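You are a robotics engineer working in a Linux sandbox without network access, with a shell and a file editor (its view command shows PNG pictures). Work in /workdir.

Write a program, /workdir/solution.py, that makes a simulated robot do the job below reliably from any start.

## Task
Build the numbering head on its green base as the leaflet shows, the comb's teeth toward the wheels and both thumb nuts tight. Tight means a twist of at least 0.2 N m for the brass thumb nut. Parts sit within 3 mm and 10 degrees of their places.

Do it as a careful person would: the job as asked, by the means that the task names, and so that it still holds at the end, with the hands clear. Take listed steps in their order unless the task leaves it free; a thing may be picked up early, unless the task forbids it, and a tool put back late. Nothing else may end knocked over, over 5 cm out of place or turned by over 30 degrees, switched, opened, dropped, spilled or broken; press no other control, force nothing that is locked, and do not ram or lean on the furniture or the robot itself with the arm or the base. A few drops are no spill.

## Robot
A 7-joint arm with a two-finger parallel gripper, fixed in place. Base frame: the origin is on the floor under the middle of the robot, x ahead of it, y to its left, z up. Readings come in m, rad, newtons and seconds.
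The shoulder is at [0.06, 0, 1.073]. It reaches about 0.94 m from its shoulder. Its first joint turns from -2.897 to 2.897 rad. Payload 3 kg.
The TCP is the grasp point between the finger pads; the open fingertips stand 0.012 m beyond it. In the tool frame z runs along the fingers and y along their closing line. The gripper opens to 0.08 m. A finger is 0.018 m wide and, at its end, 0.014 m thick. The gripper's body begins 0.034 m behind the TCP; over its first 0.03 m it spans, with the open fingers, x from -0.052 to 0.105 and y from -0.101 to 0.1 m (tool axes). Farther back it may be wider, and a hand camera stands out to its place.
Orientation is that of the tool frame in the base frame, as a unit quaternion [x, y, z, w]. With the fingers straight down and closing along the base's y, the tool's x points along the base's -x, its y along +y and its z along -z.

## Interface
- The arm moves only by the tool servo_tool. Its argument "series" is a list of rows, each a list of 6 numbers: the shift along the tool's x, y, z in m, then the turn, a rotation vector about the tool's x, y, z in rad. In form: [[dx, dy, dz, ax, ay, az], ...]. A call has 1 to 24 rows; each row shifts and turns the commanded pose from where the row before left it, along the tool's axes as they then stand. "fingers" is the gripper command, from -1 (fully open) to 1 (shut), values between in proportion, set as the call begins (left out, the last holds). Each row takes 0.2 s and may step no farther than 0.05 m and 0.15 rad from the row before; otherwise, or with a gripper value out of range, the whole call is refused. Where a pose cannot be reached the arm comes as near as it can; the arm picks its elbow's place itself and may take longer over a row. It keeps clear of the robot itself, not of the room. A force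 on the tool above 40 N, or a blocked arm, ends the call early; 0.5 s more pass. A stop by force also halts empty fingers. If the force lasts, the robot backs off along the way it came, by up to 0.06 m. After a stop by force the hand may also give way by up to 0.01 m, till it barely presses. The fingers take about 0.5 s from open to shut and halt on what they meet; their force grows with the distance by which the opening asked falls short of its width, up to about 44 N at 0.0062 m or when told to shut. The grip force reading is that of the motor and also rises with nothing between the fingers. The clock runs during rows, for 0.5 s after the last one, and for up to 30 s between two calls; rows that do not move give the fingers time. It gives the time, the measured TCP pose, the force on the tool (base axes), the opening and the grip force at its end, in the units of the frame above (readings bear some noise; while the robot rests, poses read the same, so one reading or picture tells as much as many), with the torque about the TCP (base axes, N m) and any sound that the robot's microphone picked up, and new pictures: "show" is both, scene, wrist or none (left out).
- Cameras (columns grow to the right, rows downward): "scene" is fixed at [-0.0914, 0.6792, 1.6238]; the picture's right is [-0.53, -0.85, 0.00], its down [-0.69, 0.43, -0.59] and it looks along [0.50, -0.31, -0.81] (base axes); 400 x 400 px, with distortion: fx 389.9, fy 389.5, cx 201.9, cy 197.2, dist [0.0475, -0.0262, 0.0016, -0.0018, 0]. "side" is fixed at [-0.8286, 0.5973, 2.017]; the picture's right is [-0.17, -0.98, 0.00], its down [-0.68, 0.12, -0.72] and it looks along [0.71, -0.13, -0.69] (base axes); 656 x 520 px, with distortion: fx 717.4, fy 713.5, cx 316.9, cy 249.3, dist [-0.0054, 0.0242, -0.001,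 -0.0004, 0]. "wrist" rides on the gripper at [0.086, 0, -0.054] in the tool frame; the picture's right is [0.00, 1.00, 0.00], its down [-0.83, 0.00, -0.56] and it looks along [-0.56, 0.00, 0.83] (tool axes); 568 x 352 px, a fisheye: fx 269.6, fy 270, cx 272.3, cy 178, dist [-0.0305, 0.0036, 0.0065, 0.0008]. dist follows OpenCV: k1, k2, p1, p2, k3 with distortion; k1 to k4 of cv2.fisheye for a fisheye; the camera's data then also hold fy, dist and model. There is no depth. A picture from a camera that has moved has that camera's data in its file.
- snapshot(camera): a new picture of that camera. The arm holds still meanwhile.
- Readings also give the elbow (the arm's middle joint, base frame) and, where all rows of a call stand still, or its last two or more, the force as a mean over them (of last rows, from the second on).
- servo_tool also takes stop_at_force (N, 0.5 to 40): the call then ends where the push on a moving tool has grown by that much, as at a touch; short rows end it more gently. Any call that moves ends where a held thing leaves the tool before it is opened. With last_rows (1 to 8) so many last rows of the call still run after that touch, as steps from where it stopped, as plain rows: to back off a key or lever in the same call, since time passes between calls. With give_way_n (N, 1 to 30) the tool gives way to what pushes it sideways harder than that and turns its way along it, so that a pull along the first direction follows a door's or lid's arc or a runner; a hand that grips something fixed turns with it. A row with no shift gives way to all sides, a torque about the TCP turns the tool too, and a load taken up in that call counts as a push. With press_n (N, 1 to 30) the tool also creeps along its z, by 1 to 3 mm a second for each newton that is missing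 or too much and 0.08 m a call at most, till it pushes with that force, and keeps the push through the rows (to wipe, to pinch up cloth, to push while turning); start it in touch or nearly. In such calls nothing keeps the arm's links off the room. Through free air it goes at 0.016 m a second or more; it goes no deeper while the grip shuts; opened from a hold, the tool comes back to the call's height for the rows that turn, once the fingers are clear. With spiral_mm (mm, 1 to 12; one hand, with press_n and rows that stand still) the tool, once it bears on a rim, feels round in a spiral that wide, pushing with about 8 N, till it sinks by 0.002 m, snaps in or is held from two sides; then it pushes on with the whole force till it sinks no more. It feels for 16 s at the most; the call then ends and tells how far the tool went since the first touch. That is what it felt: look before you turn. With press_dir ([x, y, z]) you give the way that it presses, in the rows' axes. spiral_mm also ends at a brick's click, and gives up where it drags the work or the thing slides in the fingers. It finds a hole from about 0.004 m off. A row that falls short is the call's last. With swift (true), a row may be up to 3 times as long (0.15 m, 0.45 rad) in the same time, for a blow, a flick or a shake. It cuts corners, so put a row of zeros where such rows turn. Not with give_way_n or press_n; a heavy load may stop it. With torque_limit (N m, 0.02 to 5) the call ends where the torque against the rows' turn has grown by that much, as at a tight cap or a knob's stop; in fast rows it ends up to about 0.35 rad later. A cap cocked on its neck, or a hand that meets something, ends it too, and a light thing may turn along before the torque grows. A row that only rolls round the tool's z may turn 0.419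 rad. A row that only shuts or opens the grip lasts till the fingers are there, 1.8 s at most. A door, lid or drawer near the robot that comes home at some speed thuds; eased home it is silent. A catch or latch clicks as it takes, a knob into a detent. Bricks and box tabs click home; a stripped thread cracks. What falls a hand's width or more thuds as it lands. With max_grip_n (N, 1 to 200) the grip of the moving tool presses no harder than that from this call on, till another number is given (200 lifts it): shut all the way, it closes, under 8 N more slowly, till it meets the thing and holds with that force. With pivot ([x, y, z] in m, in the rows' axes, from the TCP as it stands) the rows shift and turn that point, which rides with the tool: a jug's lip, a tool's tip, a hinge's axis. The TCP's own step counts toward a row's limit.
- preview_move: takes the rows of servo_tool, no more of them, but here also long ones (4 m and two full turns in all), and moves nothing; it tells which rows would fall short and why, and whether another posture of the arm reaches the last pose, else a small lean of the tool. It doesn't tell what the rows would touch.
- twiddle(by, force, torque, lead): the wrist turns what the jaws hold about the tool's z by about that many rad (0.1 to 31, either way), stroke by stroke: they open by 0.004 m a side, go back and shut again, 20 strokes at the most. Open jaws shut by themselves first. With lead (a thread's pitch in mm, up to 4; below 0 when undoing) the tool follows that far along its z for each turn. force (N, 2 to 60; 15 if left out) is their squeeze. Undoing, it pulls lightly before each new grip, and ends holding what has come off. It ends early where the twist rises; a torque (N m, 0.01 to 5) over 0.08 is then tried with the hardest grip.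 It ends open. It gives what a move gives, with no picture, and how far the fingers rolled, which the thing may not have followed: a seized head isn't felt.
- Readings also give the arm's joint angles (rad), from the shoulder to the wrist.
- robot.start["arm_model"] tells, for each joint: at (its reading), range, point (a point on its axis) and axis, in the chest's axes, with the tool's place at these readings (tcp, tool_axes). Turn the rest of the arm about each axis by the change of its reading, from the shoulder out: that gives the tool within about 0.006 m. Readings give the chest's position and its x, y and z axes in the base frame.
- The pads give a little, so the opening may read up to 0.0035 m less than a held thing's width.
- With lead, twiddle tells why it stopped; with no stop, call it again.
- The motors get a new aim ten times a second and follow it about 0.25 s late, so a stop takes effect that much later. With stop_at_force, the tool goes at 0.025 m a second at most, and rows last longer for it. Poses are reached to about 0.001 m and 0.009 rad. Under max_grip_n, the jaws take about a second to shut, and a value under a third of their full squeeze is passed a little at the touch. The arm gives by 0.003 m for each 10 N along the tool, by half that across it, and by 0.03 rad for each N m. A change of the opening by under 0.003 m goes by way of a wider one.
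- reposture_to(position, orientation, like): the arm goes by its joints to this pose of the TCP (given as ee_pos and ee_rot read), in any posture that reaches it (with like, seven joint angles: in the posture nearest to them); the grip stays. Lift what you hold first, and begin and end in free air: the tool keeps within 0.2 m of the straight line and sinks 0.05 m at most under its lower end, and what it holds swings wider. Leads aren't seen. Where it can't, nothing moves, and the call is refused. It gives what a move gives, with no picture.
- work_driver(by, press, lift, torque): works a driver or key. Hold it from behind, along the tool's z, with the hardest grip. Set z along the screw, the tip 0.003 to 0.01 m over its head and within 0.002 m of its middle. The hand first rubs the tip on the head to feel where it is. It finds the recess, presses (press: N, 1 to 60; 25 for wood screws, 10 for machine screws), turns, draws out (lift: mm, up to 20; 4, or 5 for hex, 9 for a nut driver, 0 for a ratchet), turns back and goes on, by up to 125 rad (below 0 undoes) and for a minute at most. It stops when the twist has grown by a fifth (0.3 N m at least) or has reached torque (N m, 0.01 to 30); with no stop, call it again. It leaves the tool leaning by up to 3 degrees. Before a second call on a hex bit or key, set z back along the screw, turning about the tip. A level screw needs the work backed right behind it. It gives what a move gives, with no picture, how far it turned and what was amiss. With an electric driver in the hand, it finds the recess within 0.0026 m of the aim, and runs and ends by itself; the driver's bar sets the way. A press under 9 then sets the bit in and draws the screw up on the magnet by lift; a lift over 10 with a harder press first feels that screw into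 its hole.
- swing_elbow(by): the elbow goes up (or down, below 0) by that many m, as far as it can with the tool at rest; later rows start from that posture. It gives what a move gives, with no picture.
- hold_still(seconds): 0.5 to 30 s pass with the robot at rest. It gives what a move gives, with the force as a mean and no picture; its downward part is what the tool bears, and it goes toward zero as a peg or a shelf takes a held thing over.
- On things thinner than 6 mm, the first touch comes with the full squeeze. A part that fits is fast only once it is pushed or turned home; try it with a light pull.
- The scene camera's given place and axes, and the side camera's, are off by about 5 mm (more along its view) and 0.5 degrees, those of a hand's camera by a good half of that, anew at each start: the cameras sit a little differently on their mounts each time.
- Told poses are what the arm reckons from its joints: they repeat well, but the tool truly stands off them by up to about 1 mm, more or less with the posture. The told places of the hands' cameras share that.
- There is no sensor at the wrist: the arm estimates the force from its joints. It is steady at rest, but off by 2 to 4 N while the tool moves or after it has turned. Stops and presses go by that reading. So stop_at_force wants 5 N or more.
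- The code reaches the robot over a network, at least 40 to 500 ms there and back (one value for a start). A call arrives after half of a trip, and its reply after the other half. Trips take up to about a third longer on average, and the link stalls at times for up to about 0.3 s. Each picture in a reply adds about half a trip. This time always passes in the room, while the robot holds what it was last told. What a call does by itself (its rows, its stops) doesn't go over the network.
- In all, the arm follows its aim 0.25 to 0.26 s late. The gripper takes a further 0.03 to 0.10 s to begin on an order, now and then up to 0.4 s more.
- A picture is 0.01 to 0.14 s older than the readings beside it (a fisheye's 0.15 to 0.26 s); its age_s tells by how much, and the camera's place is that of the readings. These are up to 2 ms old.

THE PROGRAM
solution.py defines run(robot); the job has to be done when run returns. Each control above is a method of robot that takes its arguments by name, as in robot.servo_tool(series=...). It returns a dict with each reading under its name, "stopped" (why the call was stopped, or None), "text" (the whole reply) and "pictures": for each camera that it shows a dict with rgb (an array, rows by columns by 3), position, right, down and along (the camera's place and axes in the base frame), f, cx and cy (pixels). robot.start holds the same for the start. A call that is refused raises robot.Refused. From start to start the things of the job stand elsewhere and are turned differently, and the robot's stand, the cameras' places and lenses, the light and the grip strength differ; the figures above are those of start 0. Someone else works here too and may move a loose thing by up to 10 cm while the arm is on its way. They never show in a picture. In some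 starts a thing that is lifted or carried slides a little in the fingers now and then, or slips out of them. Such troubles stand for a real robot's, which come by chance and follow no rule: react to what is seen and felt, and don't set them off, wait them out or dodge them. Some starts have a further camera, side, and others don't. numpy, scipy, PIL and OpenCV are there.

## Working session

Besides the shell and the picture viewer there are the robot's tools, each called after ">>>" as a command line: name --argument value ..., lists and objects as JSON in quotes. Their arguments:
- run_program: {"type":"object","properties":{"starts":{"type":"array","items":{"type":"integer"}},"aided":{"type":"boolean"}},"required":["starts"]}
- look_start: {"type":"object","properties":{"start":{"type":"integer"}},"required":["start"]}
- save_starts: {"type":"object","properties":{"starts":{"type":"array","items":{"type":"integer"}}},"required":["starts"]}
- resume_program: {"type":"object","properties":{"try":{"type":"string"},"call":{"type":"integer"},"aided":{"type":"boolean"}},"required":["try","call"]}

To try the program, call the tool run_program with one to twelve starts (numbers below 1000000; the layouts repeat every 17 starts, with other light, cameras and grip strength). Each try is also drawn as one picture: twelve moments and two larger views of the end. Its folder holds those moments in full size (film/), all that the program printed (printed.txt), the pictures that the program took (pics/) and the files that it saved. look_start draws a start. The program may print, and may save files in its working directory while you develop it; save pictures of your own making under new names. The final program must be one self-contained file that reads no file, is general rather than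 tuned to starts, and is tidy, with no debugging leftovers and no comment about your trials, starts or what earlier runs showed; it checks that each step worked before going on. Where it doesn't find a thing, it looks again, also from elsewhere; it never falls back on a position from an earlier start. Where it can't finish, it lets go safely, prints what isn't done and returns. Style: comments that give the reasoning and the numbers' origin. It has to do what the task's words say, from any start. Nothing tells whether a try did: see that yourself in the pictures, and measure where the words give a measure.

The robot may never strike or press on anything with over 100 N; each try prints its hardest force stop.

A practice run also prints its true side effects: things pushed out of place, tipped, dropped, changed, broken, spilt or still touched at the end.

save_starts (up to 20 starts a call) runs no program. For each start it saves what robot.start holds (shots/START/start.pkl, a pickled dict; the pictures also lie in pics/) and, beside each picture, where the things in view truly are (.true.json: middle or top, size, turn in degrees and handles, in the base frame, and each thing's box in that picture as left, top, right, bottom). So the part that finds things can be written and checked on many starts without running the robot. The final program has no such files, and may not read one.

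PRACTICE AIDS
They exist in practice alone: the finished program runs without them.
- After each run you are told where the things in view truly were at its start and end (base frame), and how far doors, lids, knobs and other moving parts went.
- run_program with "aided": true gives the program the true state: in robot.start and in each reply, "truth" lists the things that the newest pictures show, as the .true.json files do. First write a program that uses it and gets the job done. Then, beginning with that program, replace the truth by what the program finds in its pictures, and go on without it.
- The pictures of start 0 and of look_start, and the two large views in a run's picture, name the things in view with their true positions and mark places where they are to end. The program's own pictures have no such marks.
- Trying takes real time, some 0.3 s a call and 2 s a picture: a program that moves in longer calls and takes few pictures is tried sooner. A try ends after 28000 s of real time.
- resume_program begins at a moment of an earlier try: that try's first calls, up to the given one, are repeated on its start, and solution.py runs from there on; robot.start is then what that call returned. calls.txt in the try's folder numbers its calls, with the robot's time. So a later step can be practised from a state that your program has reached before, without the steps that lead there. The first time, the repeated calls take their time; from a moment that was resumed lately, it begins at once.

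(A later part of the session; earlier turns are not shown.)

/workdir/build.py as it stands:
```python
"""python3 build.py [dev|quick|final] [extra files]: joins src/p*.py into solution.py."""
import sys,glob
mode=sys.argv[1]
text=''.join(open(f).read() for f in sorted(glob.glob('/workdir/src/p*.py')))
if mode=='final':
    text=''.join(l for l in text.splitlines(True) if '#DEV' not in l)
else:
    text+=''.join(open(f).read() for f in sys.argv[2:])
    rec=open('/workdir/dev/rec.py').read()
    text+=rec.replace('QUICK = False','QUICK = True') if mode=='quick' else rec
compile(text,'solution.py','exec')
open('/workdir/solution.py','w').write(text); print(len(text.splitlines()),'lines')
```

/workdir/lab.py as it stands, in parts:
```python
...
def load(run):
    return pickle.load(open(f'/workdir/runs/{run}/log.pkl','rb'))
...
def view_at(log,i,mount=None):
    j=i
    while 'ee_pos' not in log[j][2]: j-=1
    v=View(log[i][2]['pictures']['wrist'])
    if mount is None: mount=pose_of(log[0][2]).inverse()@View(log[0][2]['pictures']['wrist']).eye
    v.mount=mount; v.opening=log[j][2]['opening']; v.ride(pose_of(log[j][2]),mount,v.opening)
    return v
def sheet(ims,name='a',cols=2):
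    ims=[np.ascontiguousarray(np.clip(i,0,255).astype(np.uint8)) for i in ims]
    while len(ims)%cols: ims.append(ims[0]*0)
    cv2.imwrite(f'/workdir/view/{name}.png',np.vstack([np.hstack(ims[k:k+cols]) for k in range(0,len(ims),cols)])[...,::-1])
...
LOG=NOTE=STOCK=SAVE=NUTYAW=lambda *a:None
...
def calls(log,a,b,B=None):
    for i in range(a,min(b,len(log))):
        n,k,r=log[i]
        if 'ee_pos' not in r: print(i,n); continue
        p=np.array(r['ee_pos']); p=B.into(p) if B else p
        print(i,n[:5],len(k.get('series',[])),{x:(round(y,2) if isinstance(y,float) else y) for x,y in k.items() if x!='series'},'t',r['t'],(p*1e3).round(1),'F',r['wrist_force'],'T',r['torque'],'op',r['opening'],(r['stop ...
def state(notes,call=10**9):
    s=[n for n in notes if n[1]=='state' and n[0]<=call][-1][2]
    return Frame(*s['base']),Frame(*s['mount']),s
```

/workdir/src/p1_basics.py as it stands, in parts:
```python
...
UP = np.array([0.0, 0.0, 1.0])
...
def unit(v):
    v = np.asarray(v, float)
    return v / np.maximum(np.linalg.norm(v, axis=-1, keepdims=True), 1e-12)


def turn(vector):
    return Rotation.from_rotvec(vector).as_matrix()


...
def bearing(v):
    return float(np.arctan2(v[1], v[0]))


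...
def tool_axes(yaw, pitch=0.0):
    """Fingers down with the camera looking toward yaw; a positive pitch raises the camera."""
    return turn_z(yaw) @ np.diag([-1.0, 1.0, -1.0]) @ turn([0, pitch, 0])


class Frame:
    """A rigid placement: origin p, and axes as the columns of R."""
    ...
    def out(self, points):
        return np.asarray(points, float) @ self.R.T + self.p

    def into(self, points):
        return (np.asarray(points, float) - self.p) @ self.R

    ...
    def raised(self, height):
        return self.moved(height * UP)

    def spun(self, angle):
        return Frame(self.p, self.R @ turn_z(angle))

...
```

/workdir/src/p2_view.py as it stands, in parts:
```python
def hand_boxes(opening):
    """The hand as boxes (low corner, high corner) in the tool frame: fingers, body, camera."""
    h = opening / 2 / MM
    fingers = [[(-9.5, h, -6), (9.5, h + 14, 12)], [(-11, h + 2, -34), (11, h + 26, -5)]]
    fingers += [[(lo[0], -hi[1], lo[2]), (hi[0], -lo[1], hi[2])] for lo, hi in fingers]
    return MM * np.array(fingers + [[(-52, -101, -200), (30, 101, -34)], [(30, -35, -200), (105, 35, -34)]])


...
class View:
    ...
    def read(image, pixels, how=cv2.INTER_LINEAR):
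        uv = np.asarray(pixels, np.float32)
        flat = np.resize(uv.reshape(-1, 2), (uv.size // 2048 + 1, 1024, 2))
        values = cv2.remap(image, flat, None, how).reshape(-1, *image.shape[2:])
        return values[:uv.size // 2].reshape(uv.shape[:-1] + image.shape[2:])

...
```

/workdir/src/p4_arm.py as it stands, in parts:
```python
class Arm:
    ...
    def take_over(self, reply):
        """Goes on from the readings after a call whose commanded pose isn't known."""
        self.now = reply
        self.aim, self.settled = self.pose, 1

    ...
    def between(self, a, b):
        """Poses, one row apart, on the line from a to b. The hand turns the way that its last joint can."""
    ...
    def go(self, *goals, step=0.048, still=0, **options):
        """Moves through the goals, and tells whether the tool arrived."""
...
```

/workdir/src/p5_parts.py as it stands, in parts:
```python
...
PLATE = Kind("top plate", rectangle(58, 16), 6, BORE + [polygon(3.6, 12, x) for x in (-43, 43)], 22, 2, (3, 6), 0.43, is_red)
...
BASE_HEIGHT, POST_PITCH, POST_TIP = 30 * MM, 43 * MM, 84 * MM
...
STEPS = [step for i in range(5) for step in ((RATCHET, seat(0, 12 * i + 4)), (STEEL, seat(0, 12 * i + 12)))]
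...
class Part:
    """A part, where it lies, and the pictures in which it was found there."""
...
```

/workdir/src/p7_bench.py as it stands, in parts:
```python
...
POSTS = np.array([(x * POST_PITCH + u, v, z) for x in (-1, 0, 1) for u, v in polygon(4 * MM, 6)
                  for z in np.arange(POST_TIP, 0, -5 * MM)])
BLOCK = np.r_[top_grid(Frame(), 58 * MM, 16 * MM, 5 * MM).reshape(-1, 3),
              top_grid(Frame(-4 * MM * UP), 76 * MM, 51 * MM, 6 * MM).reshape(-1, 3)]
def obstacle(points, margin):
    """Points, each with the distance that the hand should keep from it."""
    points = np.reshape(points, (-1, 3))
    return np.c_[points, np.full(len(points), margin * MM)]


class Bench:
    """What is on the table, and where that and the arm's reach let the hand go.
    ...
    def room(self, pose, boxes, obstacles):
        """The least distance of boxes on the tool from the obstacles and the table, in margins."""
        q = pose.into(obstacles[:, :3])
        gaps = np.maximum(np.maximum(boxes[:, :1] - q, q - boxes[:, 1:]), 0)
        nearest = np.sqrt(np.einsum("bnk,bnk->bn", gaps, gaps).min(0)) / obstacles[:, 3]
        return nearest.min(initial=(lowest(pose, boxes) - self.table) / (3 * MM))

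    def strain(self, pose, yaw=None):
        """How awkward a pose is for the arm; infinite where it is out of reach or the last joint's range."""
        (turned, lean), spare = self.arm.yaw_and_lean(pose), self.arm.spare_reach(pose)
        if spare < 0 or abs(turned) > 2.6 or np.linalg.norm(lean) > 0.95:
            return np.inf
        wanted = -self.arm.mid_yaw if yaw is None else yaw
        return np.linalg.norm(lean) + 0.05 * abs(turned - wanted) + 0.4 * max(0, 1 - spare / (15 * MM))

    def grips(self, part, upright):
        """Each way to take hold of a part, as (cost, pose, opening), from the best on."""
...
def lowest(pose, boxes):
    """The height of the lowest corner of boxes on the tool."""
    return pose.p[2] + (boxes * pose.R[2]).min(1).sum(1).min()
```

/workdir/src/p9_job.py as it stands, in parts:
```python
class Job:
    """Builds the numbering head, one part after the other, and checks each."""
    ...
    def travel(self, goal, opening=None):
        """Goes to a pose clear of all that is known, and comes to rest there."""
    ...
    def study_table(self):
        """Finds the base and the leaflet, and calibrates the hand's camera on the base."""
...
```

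```bash
cd /workdir; ls runs | tail -6; for s in 102 104; do echo == $s; grep -v -e '^ hover' -e '^ pick' -e '^ hand' -e 'base sup' -e '^ seat' -e '^ thread True' runs/015_start$s/dev.txt | cut -c1-230; done
```

```text
013_start3
014_start3
015_start102
015_start103
015_start104
015_start106
== 102
base 0.1865161955356598 [0.43 0.39 0.77]
calibrated [436.87 394.57 769.82] [ 84.56   1.22 -55.38] [0.73 0.76 0.73 0.63 0.74 0.76 0.77 0.76 0.74]
leaflet [-0.04 -0.24  0.1 ] [-0.7 -0.5  0.5]
  found black ratchet [-0.37 -0.35 -0.34 -0.33 -0.32]
  found steel wheel [-0.65 -0.64 -0.59 -0.59 -0.56]
  found brass wheel [-0.62 -0.31]
  found sleeve [-0.86]
  found comb [-0.73]
  found top plate [-0.63 -0.36 -0.35]
  found thumb nut [-0.77 -0.66 -0.32 -0.3 ]
stock [('tchet', 469, 183, 763), ('tchet', 575, 111, 763), ('tchet', 506, 236, 763), ('tchet', 558, 200, 763), ('tchet', 522, 147, 763), ('wheel', 245, 449, 765), ('wheel', 271, 514, 765), ('wheel', 141, 566, 765), ('wheel', 180, 
STEP 1 black ratchet call 18
STEP 2 steel wheel call 30
STEP 3 black ratchet call 42
STEP 4 steel wheel call 54
STEP 5 black ratchet call 66
STEP 6 steel wheel call 78
STEP 7 black ratchet call 90
STEP 8 steel wheel call 102
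STEP 9 black ratchet call 114
STEP 10 steel wheel call 126
STEP 11 brass wheel call 138
STEP 12 sleeve call 150
   short stopped in row 18: the force on the tool changed by as much as was asked; the commanded pose now lies on the row's line, as far along as the tool got [-0.29 -0.07 -1.64  4.96  3.03  1.13] [0.0, 0.5, 1.1] [1.161, 0.436, -0
 thread False depth 82.4 drop 0 F [0.0, 0.5, 1.1] yaw -2.04
  spiral depth 81.8 stopped in row 2: it sank and bears again, or is held from two sides; the commanded pose is now the measured one [1.2, 0.9, -1.9] 264.7
STEP 13 comb call 164
  teeth margin 0.31
STEP 14 top plate call 178
TROUBLE top plate no grip on it is within reach and clear of other things call 178 None
TROUBLE top plate no grip on it is within reach and clear of other things call 191 None
TROUBLE top plate no grip on it is within reach and clear of other things call 199 None
TROUBLE top plate no grip on it is within reach and clear of other things call 207 None
TROUBLE top plate no grip on it is within reach and clear of other things call 215 None
TROUBLE top plate no grip on it is within reach and clear of other things call 223 None
END t 369.9 cpu 25
== 104
base 0.19982647895812988 [0.51 0.46 0.77]
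calibrated [507.76 465.29 769.13] [ 84.74  -0.14 -55.82] [0.73 0.76 0.75 0.64 0.7  0.79 0.81 0.8  0.69]
leaflet [ 0.04 -0.22  0.1 ] [-0.58 -0.65  0.5 ]
  found black ratchet [-0.42 -0.41 -0.4  -0.38 -0.37]
  found steel wheel [-0.71 -0.69 -0.69 -0.68 -0.68]
  found brass wheel [-0.65 -0.29]
  found sleeve [-0.89]
  found comb [-0.71 -0.36 -0.28]
  found top plate [-0.71 -0.41 -0.39]
  found thumb nut [-0.76 -0.68]
stock [('tchet', 531, 224, 762), ('tchet', 647, 171, 762), ('tchet', 557, 283, 762), ('tchet', 589, 198, 762), ('tchet', 615, 256, 762), ('wheel', 404, 540, 764), ('wheel', 308, 642, 764), ('wheel', 305, 543, 765), ('wheel', 353, 
STEP 1 black ratchet call 18
STEP 2 steel wheel call 30
STEP 3 black ratchet call 42
STEP 4 steel wheel call 54
STEP 5 black ratchet call 66
STEP 6 steel wheel call 78
STEP 7 black ratchet call 90
STEP 8 steel wheel call 102
STEP 9 black ratchet call 114
STEP 10 steel wheel call 126
STEP 11 brass wheel call 138
   short stopped in row 11: the held thing left the tool; the commanded pose is now the measured one [ 1.09 -0.42  0.38 -1.85 -0.76  1.54] [-3.2, 0.1, 0.6] [0.935, 0.536, -0.143, 1.845, 0.105, 0.768, -0.571]
TROUBLE brass wheel it slipped out of the fingers call 144 None
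   NEW brass letter wheel [423. 536. 762.] yaw -47.0 tilt 20 call 147
  stray {'name': 'brass letter wheel', 'centre': [0.423, 0.536, 0.762], 'size': [0.038, 0.036, 0.008], 'yaw': -47.0, 'tilt': 20, 'foot_top_z': [0.749, 0.774]}
Traceback (most recent call last):
  File "solution.py", line 1286, in install
    self.thread(kind)
    ~~~~~~~~~~~^^^^^^
  File "solution.py", line 1163, in thread
    pose = self.bring()
  File "solution.py", line 1114, in bring
    self.travel(pose.raised(top + 14 * MM - pose.out(load.points)[:, 2].min()))
    ~~~~~~~~~~~^^^^^^^^^^^^^^^^^^^^^^^^^^^^^^^^^^^^^^^^^^^^^^^^^^^^^^^^^^^^^^^^
  File "solution.py", line 944, in travel
    self.check_load()
    ~~~~~~~~~~~~~~~^^
  File "solution.py", line 955, in check_load
    raise Trouble("it slipped out of the fingers")
<run_path>.Trouble: it slipped out of the fingers

During handling of the above exception, another exception occurred:

Traceback (most recent call last):
  File "solution.py", line 1398, in run
    try: _run(REC)
         ~~~~^^^^^
  File "solution.py", line 1325, in run
    job.build()
    ~~~~~~~~~^^
  File "solution.py", line 1317, in build
    self.install(kind)
    ~~~~~~~~~~~~^^^^^^
  File "solution.py", line 1308, in install
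    SEARCH(self, kind)  #DEV
    ~~~~~~^^^^^^^^^^^^
  File "solution.py", line 1388, in SEARCH
    if t['tilt']>10: raise SystemExit
                     ^^^^^^^^^^^^^^^^
SystemExit

END t 320.1 cpu 22
```

```bash
cd /workdir && for s in 103 106; do echo == $s; grep -v -e '^ hover' -e '^ pick' -e '^ hand' -e 'base sup' -e '^ seat' -e '^ thread True' -e '^  found' -e '^stock' runs/015_start$s/dev.txt | cut -c1-170; done
```

```text
== 103
base 0.2162822186946869 [0.33 0.57 0.77]
calibrated [330.82 571.42 768.81] [ 86.3    0.41 -59.51] [0.71 0.78 0.71 0.67 0.78 0.79 0.74 0.79 0.74]
leaflet [-0.09 -0.29  0.1 ] [-0.63 -0.6   0.5 ]
STEP 1 black ratchet call 18
STEP 2 steel wheel call 30
STEP 3 black ratchet call 42
STEP 4 steel wheel call 54
STEP 5 black ratchet call 66
STEP 6 steel wheel call 78
TROUBLE steel wheel it slipped out of the fingers call 83 None
  stray {'name': 'steel number wheel', 'centre': [0.087, 0.752, 0.765], 'size': [0.038, 0.036, 0.008], 'yaw': 2.0, 'tilt': 0, 'foot_top_z': [0.761, 0.769]}
STEP 7 black ratchet call 109
STEP 8 steel wheel call 121
STEP 9 black ratchet call 133
STEP 10 steel wheel call 145
STEP 11 brass wheel call 159
STEP 12 sleeve call 171
STEP 13 comb call 183
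  teeth margin 0.47
STEP 14 top plate call 195
STEP 15 thumb nut call 209
   short stopped in row 3: the force on the tool changed by as much as was asked; the commanded pose now lies on the row's line, as far along as the tool got [ 0.64 -0.35
 thread False depth -0.0 drop 0 F [0.2, 0.0, 1.2] yaw 2.08
   short stopped in row 3: the force on the tool changed by as much as was asked; the commanded pose now lies on the row's line, as far along as the tool got [-0.12 -0.1 
  turned, sank 0.8 caught True rose 0.0 [1.3, 3.7, -0.6]
 twiddle None 16.581 6 [(0.856, -178.0)] t 439.6
 twiddle None 15.708 6 [(0.854, 1.0)] t 507.3
   twist 0.09 0.0245 36.3 2.0 [(0.854, -6.0)]
   twist 0.22 0.0245 36.4 1.4 [(0.854, -12.0)]
   twist 0.2 0.0245 35.7 1.8 [(0.854, -18.0)]
   twist 0.06 0.0245 36.0 4.0 [(0.854, -25.0)]
   twist -0.01 0.0245 35.8 5.4 [(0.854, -31.0)]
   short None [ -0.78  -0.11  -0.43  -0.94  -1.42 -98.58] [-1.3, -4.7, 2.2] [2.19, 1.543, -1.546, 1.855, 1.552, 1.543, 2.07]
   twist 0.02 0.0245 35.4 4.9 [(0.854, -32.0)]
 twiddle the twist at the wrist rose to the torque asked for 0.855 2 [(0.853, -86.0)] t 550.2
   twist 0.15 0.0245 35.8 1.0 [(0.853, -92.0)]
   twist 0.39 0.0245 36.5 0.8 [(0.853, -98.0)]
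   twist 0.39 0.0245 35.6 1.3 [(0.853, -103.0)]
   twist 0.5 0.0245 35.4 1.2 [(0.853, -109.0)]
   twist 0.47 0.0248 36.1 1.0 [(0.853, -112.0)]
   twist 0.36 0.0257 35.9 3.4 [(0.853, -113.0)]
   twist -0.08 0.0262 36.6 1.4 [(0.853, -113.0)]
   twist 0.04 0.0258 35.9 2.2 [(0.853, -113.0)]
   twist -0.25 0.0252 36.0 0.7 [(0.853, -113.0)]
   twist -0.06 0.0245 36.4 2.3 [(0.853, -113.0)]
   twist 0.32 0.0247 35.6 0.5 [(0.853, -113.0)]
   twist 0.33 0.0255 35.9 0.5 [(0.853, -113.0)]
 check 0.22 the twist at the wrist rose to the torque asked for 1.03 2 [(0.853, -114.0)]
 check 0.8 None 2.007 2 [(0.853, -114.0)]
STEP 16 thumb nut call 278
   short stopped in row 3: the force on the tool changed by as much as was asked; the commanded pose now lies on the row's line, as far along as the tool got [ 0.82  0.16
 thread False depth 0.7 drop 0 F [-0.2, 0.2, 0.4] yaw 2.47
   short stopped in row 3: the force on the tool changed by as much as was asked; the commanded pose now lies on the row's line, as far along as the tool got [-0.    0.02
  turned, sank 0.6 caught True rose 0.0 [2.9, 4.2, -0.6]
 twiddle None 16.93 6 [(0.856, 57.0)] t 700.0
 twiddle None 15.708 6 [(0.854, -124.0)] t 767.2
   twist 0.06 0.0245 36.1 5.5 [(0.854, -131.0)]
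   twist 0.14 0.0245 35.8 4.3 [(0.854, -137.0)]
   twist 0.16 0.0247 36.5 5.7 [(0.854, -143.0)]
   twist -0.12 0.0245 36.3 6.4 [(0.854, -149.0)]
   twist -0.13 0.0245 36.2 6.0 [(0.853, -155.0)]
   short None [ -0.5   -0.89  -0.36   6.69   5.33 -73.55] [-1.6, 0.3, 1.1] [2.241, 1.508, -1.517, 1.742, 1.525, 1.511, 2.072]
   twist -0.05 0.0245 35.6 1.6 [(0.853, -157.0)]
 twiddle the twist at the wrist rose to the torque asked for 0.384 2 [(0.853, 161.0)] t 808.2
   twist 0.18 0.0245 36.0 1.0 [(0.853, 155.0)]
   twist 0.49 0.0245 36.2 1.3 [(0.853, 149.0)]
   twist 0.36 0.0245 36.3 1.3 [(0.853, 144.0)]
   twist 0.32 0.0245 36.1 1.5 [(0.853, 139.0)]
   twist 0.31 0.0253 36.1 0.9 [(0.853, 138.0)]
   twist 0.19 0.0258 36.6 1.6 [(0.853, 138.0)]
   twist 0.09 0.026 35.4 1.0 [(0.853, 138.0)]
   twist -0.03 0.0255 35.9 1.7 [(0.853, 138.0)]
   twist -0.41 0.0247 35.9 0.9 [(0.853, 138.0)]
   twist 0.33 0.0245 36.1 1.6 [(0.853, 138.0)]
   twist 0.46 0.0253 36.1 1.8 [(0.853, 138.0)]
   twist 0.53 0.0258 36.1 1.1 [(0.853, 137.0)]
 check 0.22 None 2.007 3 [(0.853, 137.0)]
 check 0.8 None 2.007 3 [(0.853, 137.0)]
END t 879.5 cpu 24
== 106
base 0.20837892591953278 [0.47 0.5  0.77]
calibrated [472.44 501.13 770.29] [ 86.43  -0.65 -53.17] [0.74 0.74 0.76 0.67 0.68 0.79 0.79 0.77 0.73]
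leaflet [ 0.01 -0.28  0.1 ] [-0.53 -0.68  0.5 ]
STEP 1 black ratchet call 18
STEP 2 steel wheel call 31
STEP 3 black ratchet call 43
STEP 4 steel wheel call 55
STEP 5 black ratchet call 67
STEP 6 steel wheel call 79
STEP 7 black ratchet call 91
STEP 8 steel wheel call 103
STEP 9 black ratchet call 115
STEP 10 steel wheel call 127
STEP 11 brass wheel call 139
STEP 12 sleeve call 151
   short stopped in row 5: the force on the tool changed by as much as was asked; the commanded pose now lies on the row's line, as far along as the tool got [ -0.3   -0.
 thread False depth 12.5 drop 0 F [0.5, 0.5, -0.3] yaw 0.22
  spiral depth 82.2 stopped in row 2: it sank and bears again, or is held from two sides; the commanded pose is now the measured one [-0.5, 0.6, -0.6] 287.6
STEP 13 comb call 165
  teeth margin 0.54
STEP 14 top plate call 177
STEP 15 thumb nut call 191
   short stopped in row 2: the force on the tool changed by as much as was asked; the commanded pose now lies on the row's line, as far along as the tool got [ 0.14 -0.54
   short stopped in row 3: the force on the tool changed by as much as was asked; the commanded pose now lies on the row's line, as far along as the tool got [ 0.22  0.1 
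 thread False depth 0.1 drop 0 F [-0.3, -2.4, 1.7] yaw 2.33
  turned, sank 0.8 caught False rose 0.0 [1.0, 0.5, -5.0]
   short None [ 0.42 -1.38  7.9   2.3   1.71 -5.93] [-2.6, -1.9, -16.4] [0.881, 0.539, -0.075, 1.834, 0.073, 0.782, 1.031]
   short stopped in row 3: the held thing left the tool; the commanded pose is now the measured one [    4.47    -1.05   -20.17    25.85     4.7  -2369.54] [-0.5, -1.3, -
TROUBLE thumb nut it slipped out of the fingers call 217 None
 twiddle None 16.93 6 [(0.856, -148.0)] t 460.0
 twiddle None 15.708 6 [(0.854, 27.0)] t 526.7
   twist -0.12 0.0244 26.3 1.8 [(0.854, 21.0)]
   twist 0.02 0.0244 26.2 2.4 [(0.853, 15.0)]
   twist 0.23 0.0244 26.1 6.5 [(0.853, 8.0)]
   twist 0.13 0.0244 26.1 5.5 [(0.853, 2.0)]
   short None [ -0.79   0.23   0.04   4.36   1.16 -95.78] [-5.8, -5.2, 1.5] [1.869, 1.548, -1.55, 1.744, 1.553, 1.553, 2.07]
   twist 0.05 0.0244 25.9 7.8 [(0.853, 1.0)]
   short None [   0.      0.      0.     -1.71   -1.04 -110.  ] [-6.0, -5.4, 1.5] [1.871, 1.548, -1.55, 1.744, 1.553, 1.553, 2.07]
   twist 0.07 0.0244 26.0 8.1 [(0.853, 1.0)]
 twiddle the twist at the wrist rose to the torque asked for 0.035 2 [(0.853, -24.0)] t 566.1
   twist 0.27 0.0247 25.6 4.7 [(0.853, -30.0)]
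   twist 0.4 0.0247 25.7 0.8 [(0.853, -35.0)]
   twist 0.4 0.0247 25.8 2.2 [(0.853, -40.0)]
   twist 0.39 0.0255 26.4 3.0 [(0.853, -41.0)]
   twist 0.32 0.026 25.3 3.5 [(0.853, -41.0)]
   twist 0.29 0.0263 26.1 2.7 [(0.853, -41.0)]
   twist 0.0 0.0257 26.3 1.0 [(0.853, -41.0)]
   twist -0.06 0.025 25.6 0.4 [(0.853, -41.0)]
   twist 0.41 0.0247 26.4 1.1 [(0.853, -41.0)]
   twist 0.42 0.0255 25.9 1.7 [(0.853, -41.0)]
   twist 0.33 0.026 25.6 2.8 [(0.853, -42.0)]
   twist 0.17 0.0263 25.8 3.9 [(0.853, -42.0)]
 check 0.22 None 2.007 3 [(0.853, -42.0)]
 check 0.8 None 2.007 2 [(0.853, -42.0)]
STEP 16 thumb nut call 274
   short stopped in row 2: the force on the tool changed by as much as was asked; the commanded pose now lies on the row's line, as far along as the tool got [ 1.84 -0.98
   short stopped in row 3: the force on the tool changed by as much as was asked; the commanded pose now lies on the row's line, as far along as the tool got [-0.5  -0.18
 thread False depth 0.1 drop 0 F [-0.4, -1.1, -0.1] yaw 2.18
   short stopped in row 2: the force on the tool changed by as much as was asked; the commanded pose now lies on the row's line, as far along as the tool got [-0.09 -0.03
  turned, sank 1.0 caught True rose 0.0 [-0.3, 0.0, 0.0]
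 twiddle None 16.755 6 [(0.856, -55.0)] t 775.7
 twiddle None 15.708 6 [(0.854, 125.0)] t 842.1
   twist -0.1 0.0244 25.9 1.8 [(0.854, 118.0)]
   twist -0.24 0.0247 26.0 3.0 [(0.854, 112.0)]
   twist -0.17 0.0247 26.2 2.6 [(0.854, 106.0)]
   twist -0.14 0.0247 26.0 8.6 [(0.854, 99.0)]
   short None [  -0.82   -0.69   -0.01    6.09   -1.27 -110.07] [-6.5, -5.0, 0.7] [1.974, 1.473, -1.494, 1.709, 1.489, 1.491, 2.068]
   twist -0.12 0.0244 26.4 8.2 [(0.854, 99.0)]
   short None [   0.    0.    0.    0.   -0. -110.] [-6.0, -5.2, 0.3] [1.974, 1.473, -1.494, 1.707, 1.487, 1.492, 2.068]
   twist -0.11 0.0244 25.7 7.9 [(0.854, 99.0)]
 twiddle the twist at the wrist rose to the torque asked for 0.89 2 [(0.853, 52.0)] t 883.7
   twist 0.14 0.0244 26.3 1.9 [(0.853, 46.0)]
   twist 0.21 0.0244 25.3 1.5 [(0.853, 40.0)]
   twist 0.44 0.0244 25.8 1.9 [(0.853, 34.0)]
   twist 0.46 0.0247 25.7 0.7 [(0.853, 30.0)]
   twist 0.27 0.0255 25.9 2.7 [(0.853, 30.0)]
   twist 0.26 0.026 25.7 2.0 [(0.853, 29.0)]
   twist 0.01 0.026 26.5 3.9 [(0.853, 29.0)]
   twist -0.08 0.0255 26.0 0.4 [(0.853, 29.0)]
   twist -0.11 0.0247 25.7 1.7 [(0.853, 29.0)]
   twist 0.22 0.0247 26.2 2.1 [(0.853, 29.0)]
   twist 0.17 0.0255 25.3 1.2 [(0.853, 29.0)]
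   twist -0.08 0.026 26.6 3.9 [(0.853, 29.0)]
 check 0.22 the twist at the wrist rose to the torque asked for 0.367 2 [(0.853, 29.0)]
 check 0.8 None 2.007 2 [(0.853, 28.0)]
END t 941.2 cpu 23
```

```bash
cd /workdir && cat > e17.py <<'E'
exec(open('/workdir/lab.py').read())
for run,a,b in (('015_start103',79,88),('015_start104',139,148),('015_start106',191,222)):
    log,notes=load(run); B,M,s=state(notes,a); print(run); calls(log,a,b,B)
print(log[0][2]['arm_model']['range'])
E
python3 e17.py | cut -c1-200; sed -n '/STEP 15/,/TROUBLE/p' runs/015_start106/dev.txt | cut -c1-250; sed -n '/STEP 15/,$p' runs/015_start106/dev.txt | grep -e seat -e 'base sup'
```

```text
015_start103
79 servo 12 {'fingers': -0.45} t 135.2 [300.1  45.7  29.8] F [0.2, 0.2, 0.4] T [-0.21, 0.14, -0.2] op 0.0578  
80 snapshot
81 servo 7 {'stop_at_force': 9} t 137.5 [300.   44.9   2.6] F [-0.2, -0.4, 0.9] T [0.3, -0.12, -0.05] op 0.0578  
82 servo 2 {'fingers': 1.0} t 138.7 [300.   45.    2.5] F [-0.3, -0.3, 0.8] T [0.26, -0.13, -0.07] op 0.0364  
83 servo 2 {} t 139.8 [299.8  45.1  17.1] F [0.0, 0.3, -0.2] T [-0.06, -0.12, -0.04] op 0.0073  
84 servo 2 {'fingers': -0.25} t 141.2 [299.8  44.9  17.3] F [0.2, 0.0, -0.1] T [-0.1, -0.2, 0.04] op 0.0502  
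85 servo 5 {} t 142.8 [299.8  44.9  47.4] F [1.2, -0.8, 0.1] T [0.04, 0.01, -0.12] op 0.0502  
86 servo 15 {'fingers': -1.0} t 146.5 [-221.5   29.2  232.2] F [0.6, 0.8, -0.9] T [-0.19, 0.01, -0.08] op 0.0801  
87 snapshot
015_start104
139 servo 10 {'fingers': -0.45} t 279.3 [196.9  18.9  29.1] F [1.9, 0.3, -1.9] T [0.02, 0.21, 0.04] op 0.058  
140 snapshot
141 servo 7 {'stop_at_force': 9} t 282.4 [196.5  19.2   1.5] F [-0.9, -0.3, 1.0] T [0.13, 0.0, 0.06] op 0.058  
142 servo 2 {'fingers': 1.0} t 283.9 [196.8  19.2   1.6] F [-1.1, -0.1, 1.0] T [0.14, -0.07, 0.07] op 0.0372  
143 servo 2 {} t 285.3 [197.1  18.6  16.2] F [-0.1, -0.3, -1.2] T [0.14, 0.04, 0.03] op 0.0372  
144 servo 11 {} t 288.6 [ -1.2   1.3 107.6] F [-3.2, 0.1, 0.6] T [-0.11, -0.4, 0.07] op 0.0 stopped in row 11: the held thing left 
145 servo 2 {'fingers': -0.25} t 290.2 [ -1.    1.4 107.7] F [-3.2, 0.3, 0.5] T [-0.09, -0.38, 0.06] op 0.0499  
146 servo 5 {} t 292.1 [ -0.9   1.6 137.5] F [-0.8, 0.4, 0.9] T [-0.2, -0.12, -0.08] op 0.0499  
147 snapshot
015_start106
191 snapshot
192 servo 21 {'fingers': -0.15} t 345.3 [-191.8 -139.2   14.5] F [-5.0, 1.8, -3.0] T [-0.36, -0.3, -0.31] op 0.046  
193 snapshot
194 servo 7 {'stop_at_force': 9} t 348.0 [-191.6 -139.4  -13.6] F [0.1, -1.0, -0.3] T [0.06, -0.03, -0.04] op 0.046  
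195 servo 2 {'fingers': 1.0} t 349.4 [-191.6 -139.2  -13.7] F [0.4, -0.5, -0.3] T [0.04, 0.0, -0.03] op 0.0263  
196 servo 2 {} t 350.5 [-191.6 -139.     1.1] F [0.2, 0.7, -1.2] T [-0.06, 0.01, -0.04] op 0.0263  
197 servo 14 {} t 354.1 [ -7.1 164.    9.1] F [0.5, -1.4, -0.9] T [0.14, -0.02, 0.34] op 0.0263  
198 snapshot
199 servo 3 {} t 356.0 [ -6.9 164.1 -10.3] F [2.1, -0.6, -1.1] T [0.19, 0.16, 0.34] op 0.0263  
200 servo 2 {'stop_at_force': 6} t 357.5 [ -7.4 164.  -13.7] F [1.2, 0.0, 0.2] T [0.05, 0.11, -0.07] op 0.0263 stopped in row 2: the force on the too 
201 servo 2 {'fingers': 0.05} t 358.9 [ -7.4 164.  -13.7] F [1.1, 0.1, 0.0] T [0.04, 0.1, -0.08] op 0.0382  
202 servo 11 {} t 361.8 [ -6.4 163.5 116.5] F [-2.1, 1.2, 0.6] T [0.01, -0.31, -0.2] op 0.0382  
203 servo 5 {'fingers': -0.15} t 363.7 [ -7.7 162.7  13.8] F [-0.6, 0.2, 0.4] T [0.05, 0.06, -0.12] op 0.0463  
204 snapshot
205 servo 7 {'stop_at_force': 9} t 366.4 [ -6.7 162.6 -14.5] F [0.0, 0.3, 0.9] T [-0.13, -0.03, 0.07] op 0.0463  
206 servo 2 {'fingers': 1.0} t 367.8 [ -6.8 162.7 -14.5] F [0.2, 0.4, 1.1] T [-0.1, -0.05, 0.06] op 0.0263  
207 servo 2 {} t 368.9 [ -7.  163.    0.2] F [-0.5, 0.8, 0.4] T [-0.14, -0.21, 0.04] op 0.0263  
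208 servo 24 {} t 374.6 [-39.2  13.5 119.5] F [3.6, -0.9, 0.6] T [-0.06, 0.09, 0.25] op 0.0263  
209 servo 5 {} t 376.4 [-42.1  -0.4 112.3] F [3.8, 0.7, 1.8] T [-0.06, 0.17, 0.17] op 0.0263  
210 snapshot
211 servo 2 {} t 378.0 [-43.3   1.1 103.2] F [4.5, 1.0, 0.6] T [-0.16, 0.31, 0.2] op 0.0263  
212 servo 3 {'stop_at_force': 6} t 379.4 [-43.6   0.7  97.9] F [-0.3, -2.4, 1.7] T [0.21, -0.01, -0.04] op 0.0263 stopped in row 3: the force on the too 
213 servo 24 {'press_n': 5} t 384.9 [-43.4  -0.8  97.3] F [-5.9, -2.7, 3.0] T [0.15, -0.5, -0.35] op 0.0263  
214 servo 6 {'press_n': 5} t 386.9 [-43.8  -0.5  97.1] F [-9.8, -1.0, 4.5] T [-0.28, -0.64, -0.48] op 0.0263  
215 servo 3 {'stop_at_force': 6} t 388.3 [-43.8  -0.5  97.1] F [1.0, 0.5, -5.0] T [0.09, 0.01, -0.02] op 0.0263  
216 servo 3 {} t 389.7 [-44.    1.  104.6] F [-2.6, -1.9, -16.4] T [0.11, -0.03, -0.09] op 0.0257  
217 servo 24 {} t 391.0 [-43.5  -3.6 132.2] F [-0.5, -1.3, -1.7] T [0.25, -0.2, -0.1] op 0.0 stopped in row 3: the held thing left  
218 servo 2 {'fingers': 0.05} t 392.4 [-43.2  -3.3 131.7] F [-0.2, -1.0, -1.5] T [0.19, -0.16, -0.11] op 0.038  
219 servo 5 {} t 394.1 [-43.3  -2.9 161.7] F [1.5, -0.5, 0.4] T [0.17, -0.03, -0.22] op 0.038  
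220 snapshot
221 servo 3 {} t 396.0 [-43.8   1.  161.4] F [1.4, -0.3, -1.0] T [0.14, -0.03, -0.13] op 0.038  
[[-2.86234, 2.86234], [-1.72788, 1.72788], [-2.86234, 2.86234], [0.10472, 3.03687], [-2.86234, 2.86234], [-0.57596, 3.12414], [-3.64774, 2.07694]]
STEP 15 thumb nut call 191
 hover thumb nut sup 0.45 [-0.13  0.04  0.52] err [0.1 0.3 1. ] tilt 0
 pick thumb nut yaw -0.89 lean 0.13 spare 12 open 0.046
 hand sup 0.68 [ 0.31  0.16 -0.63] [ 0.02 -0.7  -0.  ] err [0.1 0.6 1.4] tilt 0 op 0.0263
   short stopped in row 2: the force on the tool changed by as much as was asked; the commanded pose now lies on the row's line, as far along as the tool got [ 0.14 -0.54 -2.3   2.33 -1.83  1.23] [1.2, 0.0, 0.2] [0.794, 0.49, 0.047, 2.454, -0.351, 0.
 hover thumb nut sup 0.45 [0.03 0.39 0.61] err [0.3 0.7 0.9] tilt 0
 pick thumb nut yaw -0.90 lean 0.00 spare 291 open 0.046
 hand sup 0.63 [ 0.32  0.15 -0.92] [-0.01 -0.91  0.  ] err [-0.4 -0.4  1.6] tilt 0 op 0.0263
  base sup 0.62 [-0.67  0.24  0.93] -0.1
   short stopped in row 3: the force on the tool changed by as much as was asked; the commanded pose now lies on the row's line, as far along as the tool got [ 0.22  0.1  -7.93  1.83  0.19 -0.79] [-0.3, -2.4, 1.7] [0.234, 0.658, 0.641, 1.834, -0.529,
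 thread False depth 0.1 drop 0 F [-0.3, -2.4, 1.7] yaw 2.33
  turned, sank 0.8 caught False rose 0.0 [1.0, 0.5, -5.0]
   short None [ 0.42 -1.38  7.9   2.3   1.71 -5.93] [-2.6, -1.9, -16.4] [0.881, 0.539, -0.075, 1.834, 0.073, 0.782, 1.031]
   short stopped in row 3: the held thing left the tool; the commanded pose is now the measured one [    4.47    -1.05   -20.17    25.85     4.7  -2369.54] [-0.5, -1.3, -1.7] [0.88, 0.501, -0.073, 1.819, 0.063, 0.822, 1.018]
TROUBLE thumb nut it slipped out of the fingers call 217 None
  base sup 0.62 [-0.67  0.24  0.93] -0.1
  base sup 0.63 [-0.16 -0.39  0.26] -0.5
 seat sup 0.43 [-0.2  -0.25  6.28] True err [0.8 0.5 0.6] tilt 0 t 394.1
  base sup 0.71 [-0.18  0.73  0.76] 0.0
 seat sup 0.45 [-0.46  0.26  4.62] True err [0.1 0.4 1.9] tilt 0 t 463.3
  base sup 0.71 [-0.07  0.14  0.74] 0.0
 seat sup 0.41 [-0.37  0.2   2.13] True err [0.2 0.2 1.4] tilt 0 t 529.9
  base sup 0.85 [ 0.29 -0.32 -0.06] -0.6
 seat sup 0.44 [-0.33 -0.12  0.23] False err [-0.1  1.   0.5] tilt 0 t 568.9
 seat sup 0.44 [-0.33 -0.12  0.23] False err [-0.1  1.   0.5] tilt 0 t 568.9
  base sup 0.68 [-0.24 -0.04  0.07] 0.1
 seat sup 0.58 [-0.32 -0.01 -0.4 ] True err [ 0.2  1.1 -0.1] tilt 0 t 571.7
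  base sup 0.61 [-0.35  0.52  0.65] -0.3
 seat sup 0.47 [-0.52  0.01  1.77] True err [-0.3  0.3  2.1] tilt 0 t 647.8
  base sup 0.65 [-0.36  1.16  0.44] -0.1
  base sup 0.63 [-0.75 -1.75  0.24] -0.1
 seat sup 0.42 [0.13 0.17 5.42] True err [ 2.1  0.3 -0.3] tilt 0 t 711.6
  base sup 0.73 [0.03 0.9  0.14] 0.1
 seat sup 0.44 [-0.28 -0.02  3.35] True err [ 1.  -0.6  0.6] tilt 0 t 778.4
  base sup 0.73 [-0.13  0.08  0.11] 0.0
 seat sup 0.44 [-0.28  0.22  1.06] True err [ 1.  -0.5  0.4] tilt 0 t 844.9
  base sup 0.66 [ 1.28  0.31 -0.15] 0.7
 seat sup 0.53 [-0.35 -0.67  1.81] True err [-0.5 -1.1  2.1] tilt 0 t 886.5
  base sup 0.63 [-0.78 -0.59  0.19] -0.2
 seat sup 0.42 [-0.07  0.19  0.21] True err [ 1.8 -0.2  0.5] tilt 0 t 938.3
```

View /workdir/runs/015_start104/film.png

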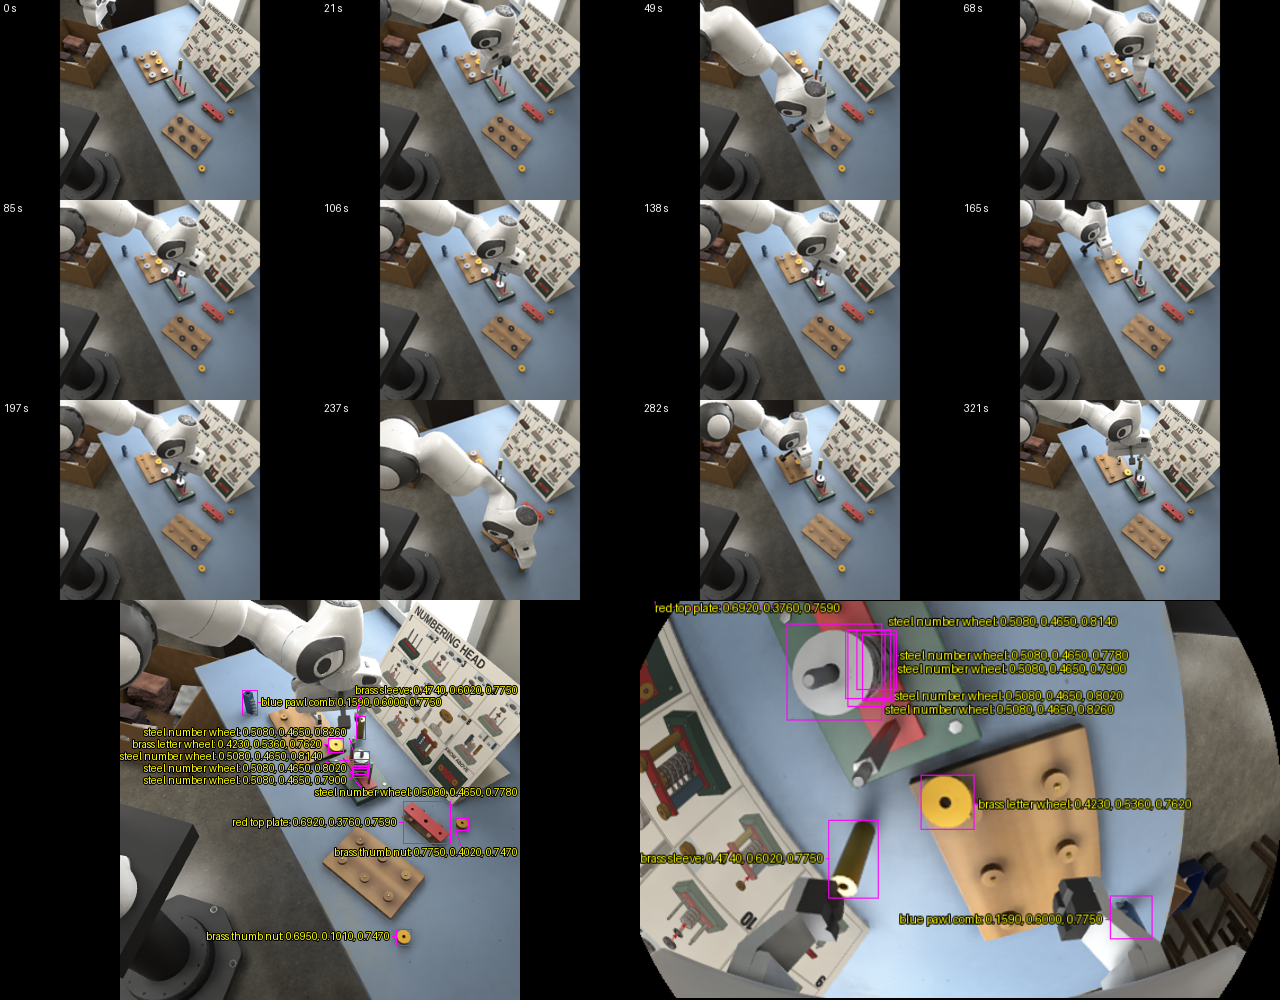

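```bash
cd /workdir && cat >> lab.py <<'E'
class Rb: pass
def job_at(run,call):
    log,notes=load(run); B,M,s=state(notes,call)
    rb=Rb(); rb.start=log[0][2]; job=Job(rb); arm=job.arm; arm.mount=M
    arm.take_over([r for _,_,r in log[:call+1] if 'ee_pos' in r][-1])
    b=job.bench=Bench.__new__(Bench); b.__dict__.update({k:v for k,v in s.items() if k in('fixed','raised')})
    b.arm,b.base=arm,B; b.table,b.tips=B.p[2]-BASE_HEIGHT,B.p[2]+POST_TIP
    kinds={k.name:k for k,_ in STEPS}
    job.views=[view_at(log,i,M) for i in [i for i,c in enumerate(log) if c[0]=='snapshot'][1:4]]
    b.loose=[Part(kinds[n],Frame(*f),job.views) for n,f in s['loose']]
    job.steps=STEPS[16-s['steps']:]; b.built=[Part(k,B@p) for k,p in STEPS[:16-s['steps']]]
    return job,log,notes
E
cat > e18.py <<'E'
exec(open('/workdir/lab.py').read())
job,log,notes=job_at('015_start102',178); b=job.bench
part=[p for p in b.loose if p.kind is PLATE][0]; print(b.base.into(part.frame.p))
print([(round(c,2),o) for c,p,o in b.grips(part,False)][:10])
for side in (0,np.pi):
  for pitch in (-.39,-.26,0,.26,.39):
    closing=part.frame.spun(side).R[:,1]; across=unit(np.cross(UP,closing)); R=np.c_[across,closing,np.cross(across,closing)]@turn([0,pitch,0])
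    pose=Frame(part.frame.out([0,0,-.003])-.006*R[:,2],R)
    print(side,pitch,b.strain(pose),[round(b.room(pose,hand_boxes(.042),o),2) for o in (b.fixed,obstacle(b.raised,3),obstacle(b.base.out(POSTS),5),obstacle(b.base.out(BLOCK),3),np.concatenate([obstacle(p.points,3) for p in b.built]),obstacle(part.points,3))])
sheet([v.rgb for v in job.views]+[view_at(log,[i for i,c in enumerate(log) if c[0]=='snapshot'][0]).rgb])
E
python3 e18.py
cat > dev/t7.py <<'E'


def run(robot):
    job = Job(robot); job.study_table(); arm, b = job.arm, job.bench
    S = np.array([0.27, 0.68, b.table]); side = bearing(S - arm.shoulder) + np.pi / 2
    tests = [(side, 0, 0)] + [(side, p, 0) for p in (0.5, 0.65, 0.8, 0.95, 1.1, 1.25)] + [(side, 0, 0), (side - np.pi / 2, 0, 0)]
    tests += [(side - np.pi, p, 0) for p in (0, -0.3, -0.45, -0.6, -0.75, -0.9, -1.05, -1.2, -0.5, 0)]
    tests += [(side - np.pi / 2, 0, r) for r in (0, 0.3, 0.5, 0.7, 0, -0.3, -0.5, -0.7)]
    job.travel(Frame(S + 0.15 * UP, tool_axes(side)), 0.02)
    for yaw, pitch, roll in tests:
        R = tool_axes(yaw, pitch) @ turn([roll, 0, 0]); pose = Frame(S, R)
        model = b.table - lowest(pose, hand_boxes(0.02))
        arm.go(*arm.between(arm.aim, pose.raised(model + 0.04)), still=2)
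        arm.go(pose.raised(model + 0.012), still=2)
        ok = arm.go(pose.raised(model - 0.045), step=0.005, stop_at_force=7)
        LOG('lean', pitch, roll, 'model %.1f' % (model * 1e3), 'touch %.1f' % ((arm.pose.p[2] - b.table) * 1e3), ok, 'joints', np.array(arm.now['joint angles']), 'elbow', arm.now['elbow'], np.array(arm.now['torque']))
        arm.go(arm.aim.raised(0.05))
E
python3 build.py dev dev/t7.py
```

```text
[-0.18 -0.07 -0.01]
[]
0 -0.39 0.46252651171157644 [np.float64(0.0), np.float64(0.0), np.float64(3.21), np.float64(0.93), np.float64(3.21), np.float64(1.67)]
0 -0.26 0.3324694334196326 [np.float64(0.0), np.float64(0.0), np.float64(3.52), np.float64(2.01), np.float64(3.52), np.float64(1.67)]
0 0 0.07235029083928593 [np.float64(0.02), np.float64(0.27), np.float64(4.27), np.float64(4.27), np.float64(4.27), np.float64(1.67)]
0 0.26 0.332231218866211 [np.float64(0.0), np.float64(0.0), np.float64(3.52), np.float64(3.52), np.float64(3.52), np.float64(1.67)]
0 0.39 0.4621742243878178 [np.float64(0.0), np.float64(0.0), np.float64(3.21), np.float64(3.21), np.float64(3.21), np.float64(1.67)]
3.141592653589793 -0.39 0.4749054082916719 [np.float64(0.0), np.float64(0.0), np.float64(3.21), np.float64(3.21), np.float64(3.21), np.float64(1.67)]
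3.141592653589793 -0.26 0.34484841381327874 [np.float64(0.0), np.float64(0.0), np.float64(3.52), np.float64(3.52), np.float64(3.52), np.float64(1.67)]
3.141592653589793 0 0.08472934184020375 [np.float64(0.03), np.float64(0.27), np.float64(4.27), np.float64(4.27), np.float64(4.27), np.float64(1.67)]
3.141592653589793 0.26 0.3446101992598572 [np.float64(0.0), np.float64(0.0), np.float64(3.52), np.float64(3.52), np.float64(3.52), np.float64(1.67)]
3.141592653589793 0.39 0.47455312096791324 [np.float64(0.0), np.float64(0.0), np.float64(3.21), np.float64(3.21), np.float64(3.21), np.float64(1.67)]
1420 lines
```

View /workdir/view/a.png

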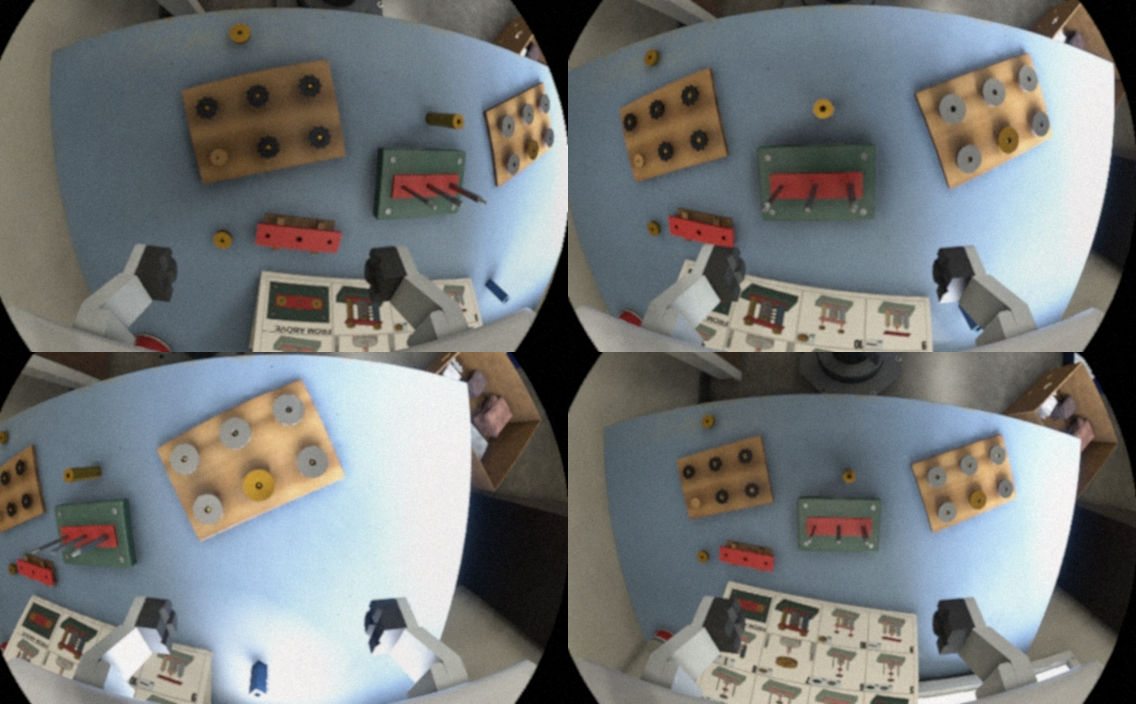

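>>> run_program --starts '[102]' --aided true

```text
start 102: the program ran to its end; ended at 189 s after 127 calls; force stops 2, the hardest at 40 N; side effects: none; picture: runs/016_start102/film.png
truly, at the start (base frame, m): black ratchet middle [0.469, 0.184, 0.763], turned -34.0 degrees; steel number wheel middle [0.116, 0.5, 0.765], turned -22.0 degrees; black ratchet middle [0.522, 0.147, 0.763], turned -21.0 degrees; steel number wheel middle [0.181, 0.475, 0.765], turned 50.0 degrees; black ratchet middle [0.575, 0.111, 0.763], turned -8.0 degrees; steel number wheel middle [0.246, 0.449, 0.765], turned 122.0 degrees; black ratchet middle [0.505, 0.236, 0.763], turned 5.0 degrees; steel number wheel middle [0.141, 0.566, 0.765], turned -166.0 degrees; black ratchet middle [0.558, 0.2, 0.763], turned 18.0 degrees; steel number wheel middle [0.271, 0.514, 0.765], turned -94.0 degrees; brass letter wheel middle [0.206, 0.54, 0.765], turned -22.0 degrees; blue pawl comb middle [0.425, 0.75, 0.775], turned 95.0 degrees; brass sleeve middle [0.361, 0.338, 0.775], turned 53.0 degrees; red top plate middle [0.619, 0.316, 0.759], turned -53.0 degrees; brass thumb nut middle [0.478, 0.072, 0.747], turned -31.0 degrees; brass thumb nut middle [0.698, 0.245, 0.747], turned -7.0 degrees
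truly, at the end (base frame, m): black ratchet middle [0.469, 0.184, 0.763], turned -34.0 degrees; steel number wheel middle [0.116, 0.5, 0.765], turned -22.0 degrees; black ratchet middle [0.522, 0.147, 0.763], turned -21.0 degrees; steel number wheel middle [0.181, 0.475, 0.765], turned 50.0 degrees; black ratchet middle [0.575, 0.111, 0.763], turned -8.0 degrees; steel number wheel middle [0.246, 0.449, 0.765], turned 122.0 degrees; black ratchet middle [0.505, 0.236, 0.763], turned 5.0 degrees; steel number wheel middle [0.141, 0.566, 0.765], turned -166.0 degrees; black ratchet middle [0.558, 0.2, 0.763], turned 18.0 degrees; steel number wheel middle [0.271, 0.514, 0.765], turned -94.0 degrees; brass letter wheel middle [0.206, 0.54, 0.765], turned -22.0 degrees; blue pawl comb middle [0.425, 0.75, 0.775], turned 95.0 degrees; brass sleeve middle [0.361, 0.338, 0.775], turned 53.0 degrees; red top plate middle [0.619, 0.316, 0.759], turned -53.0 degrees; brass thumb nut middle [0.478, 0.072, 0.747], turned -31.0 degrees; brass thumb nut middle [0.698, 0.245, 0.747], turned -7.0 degrees
```

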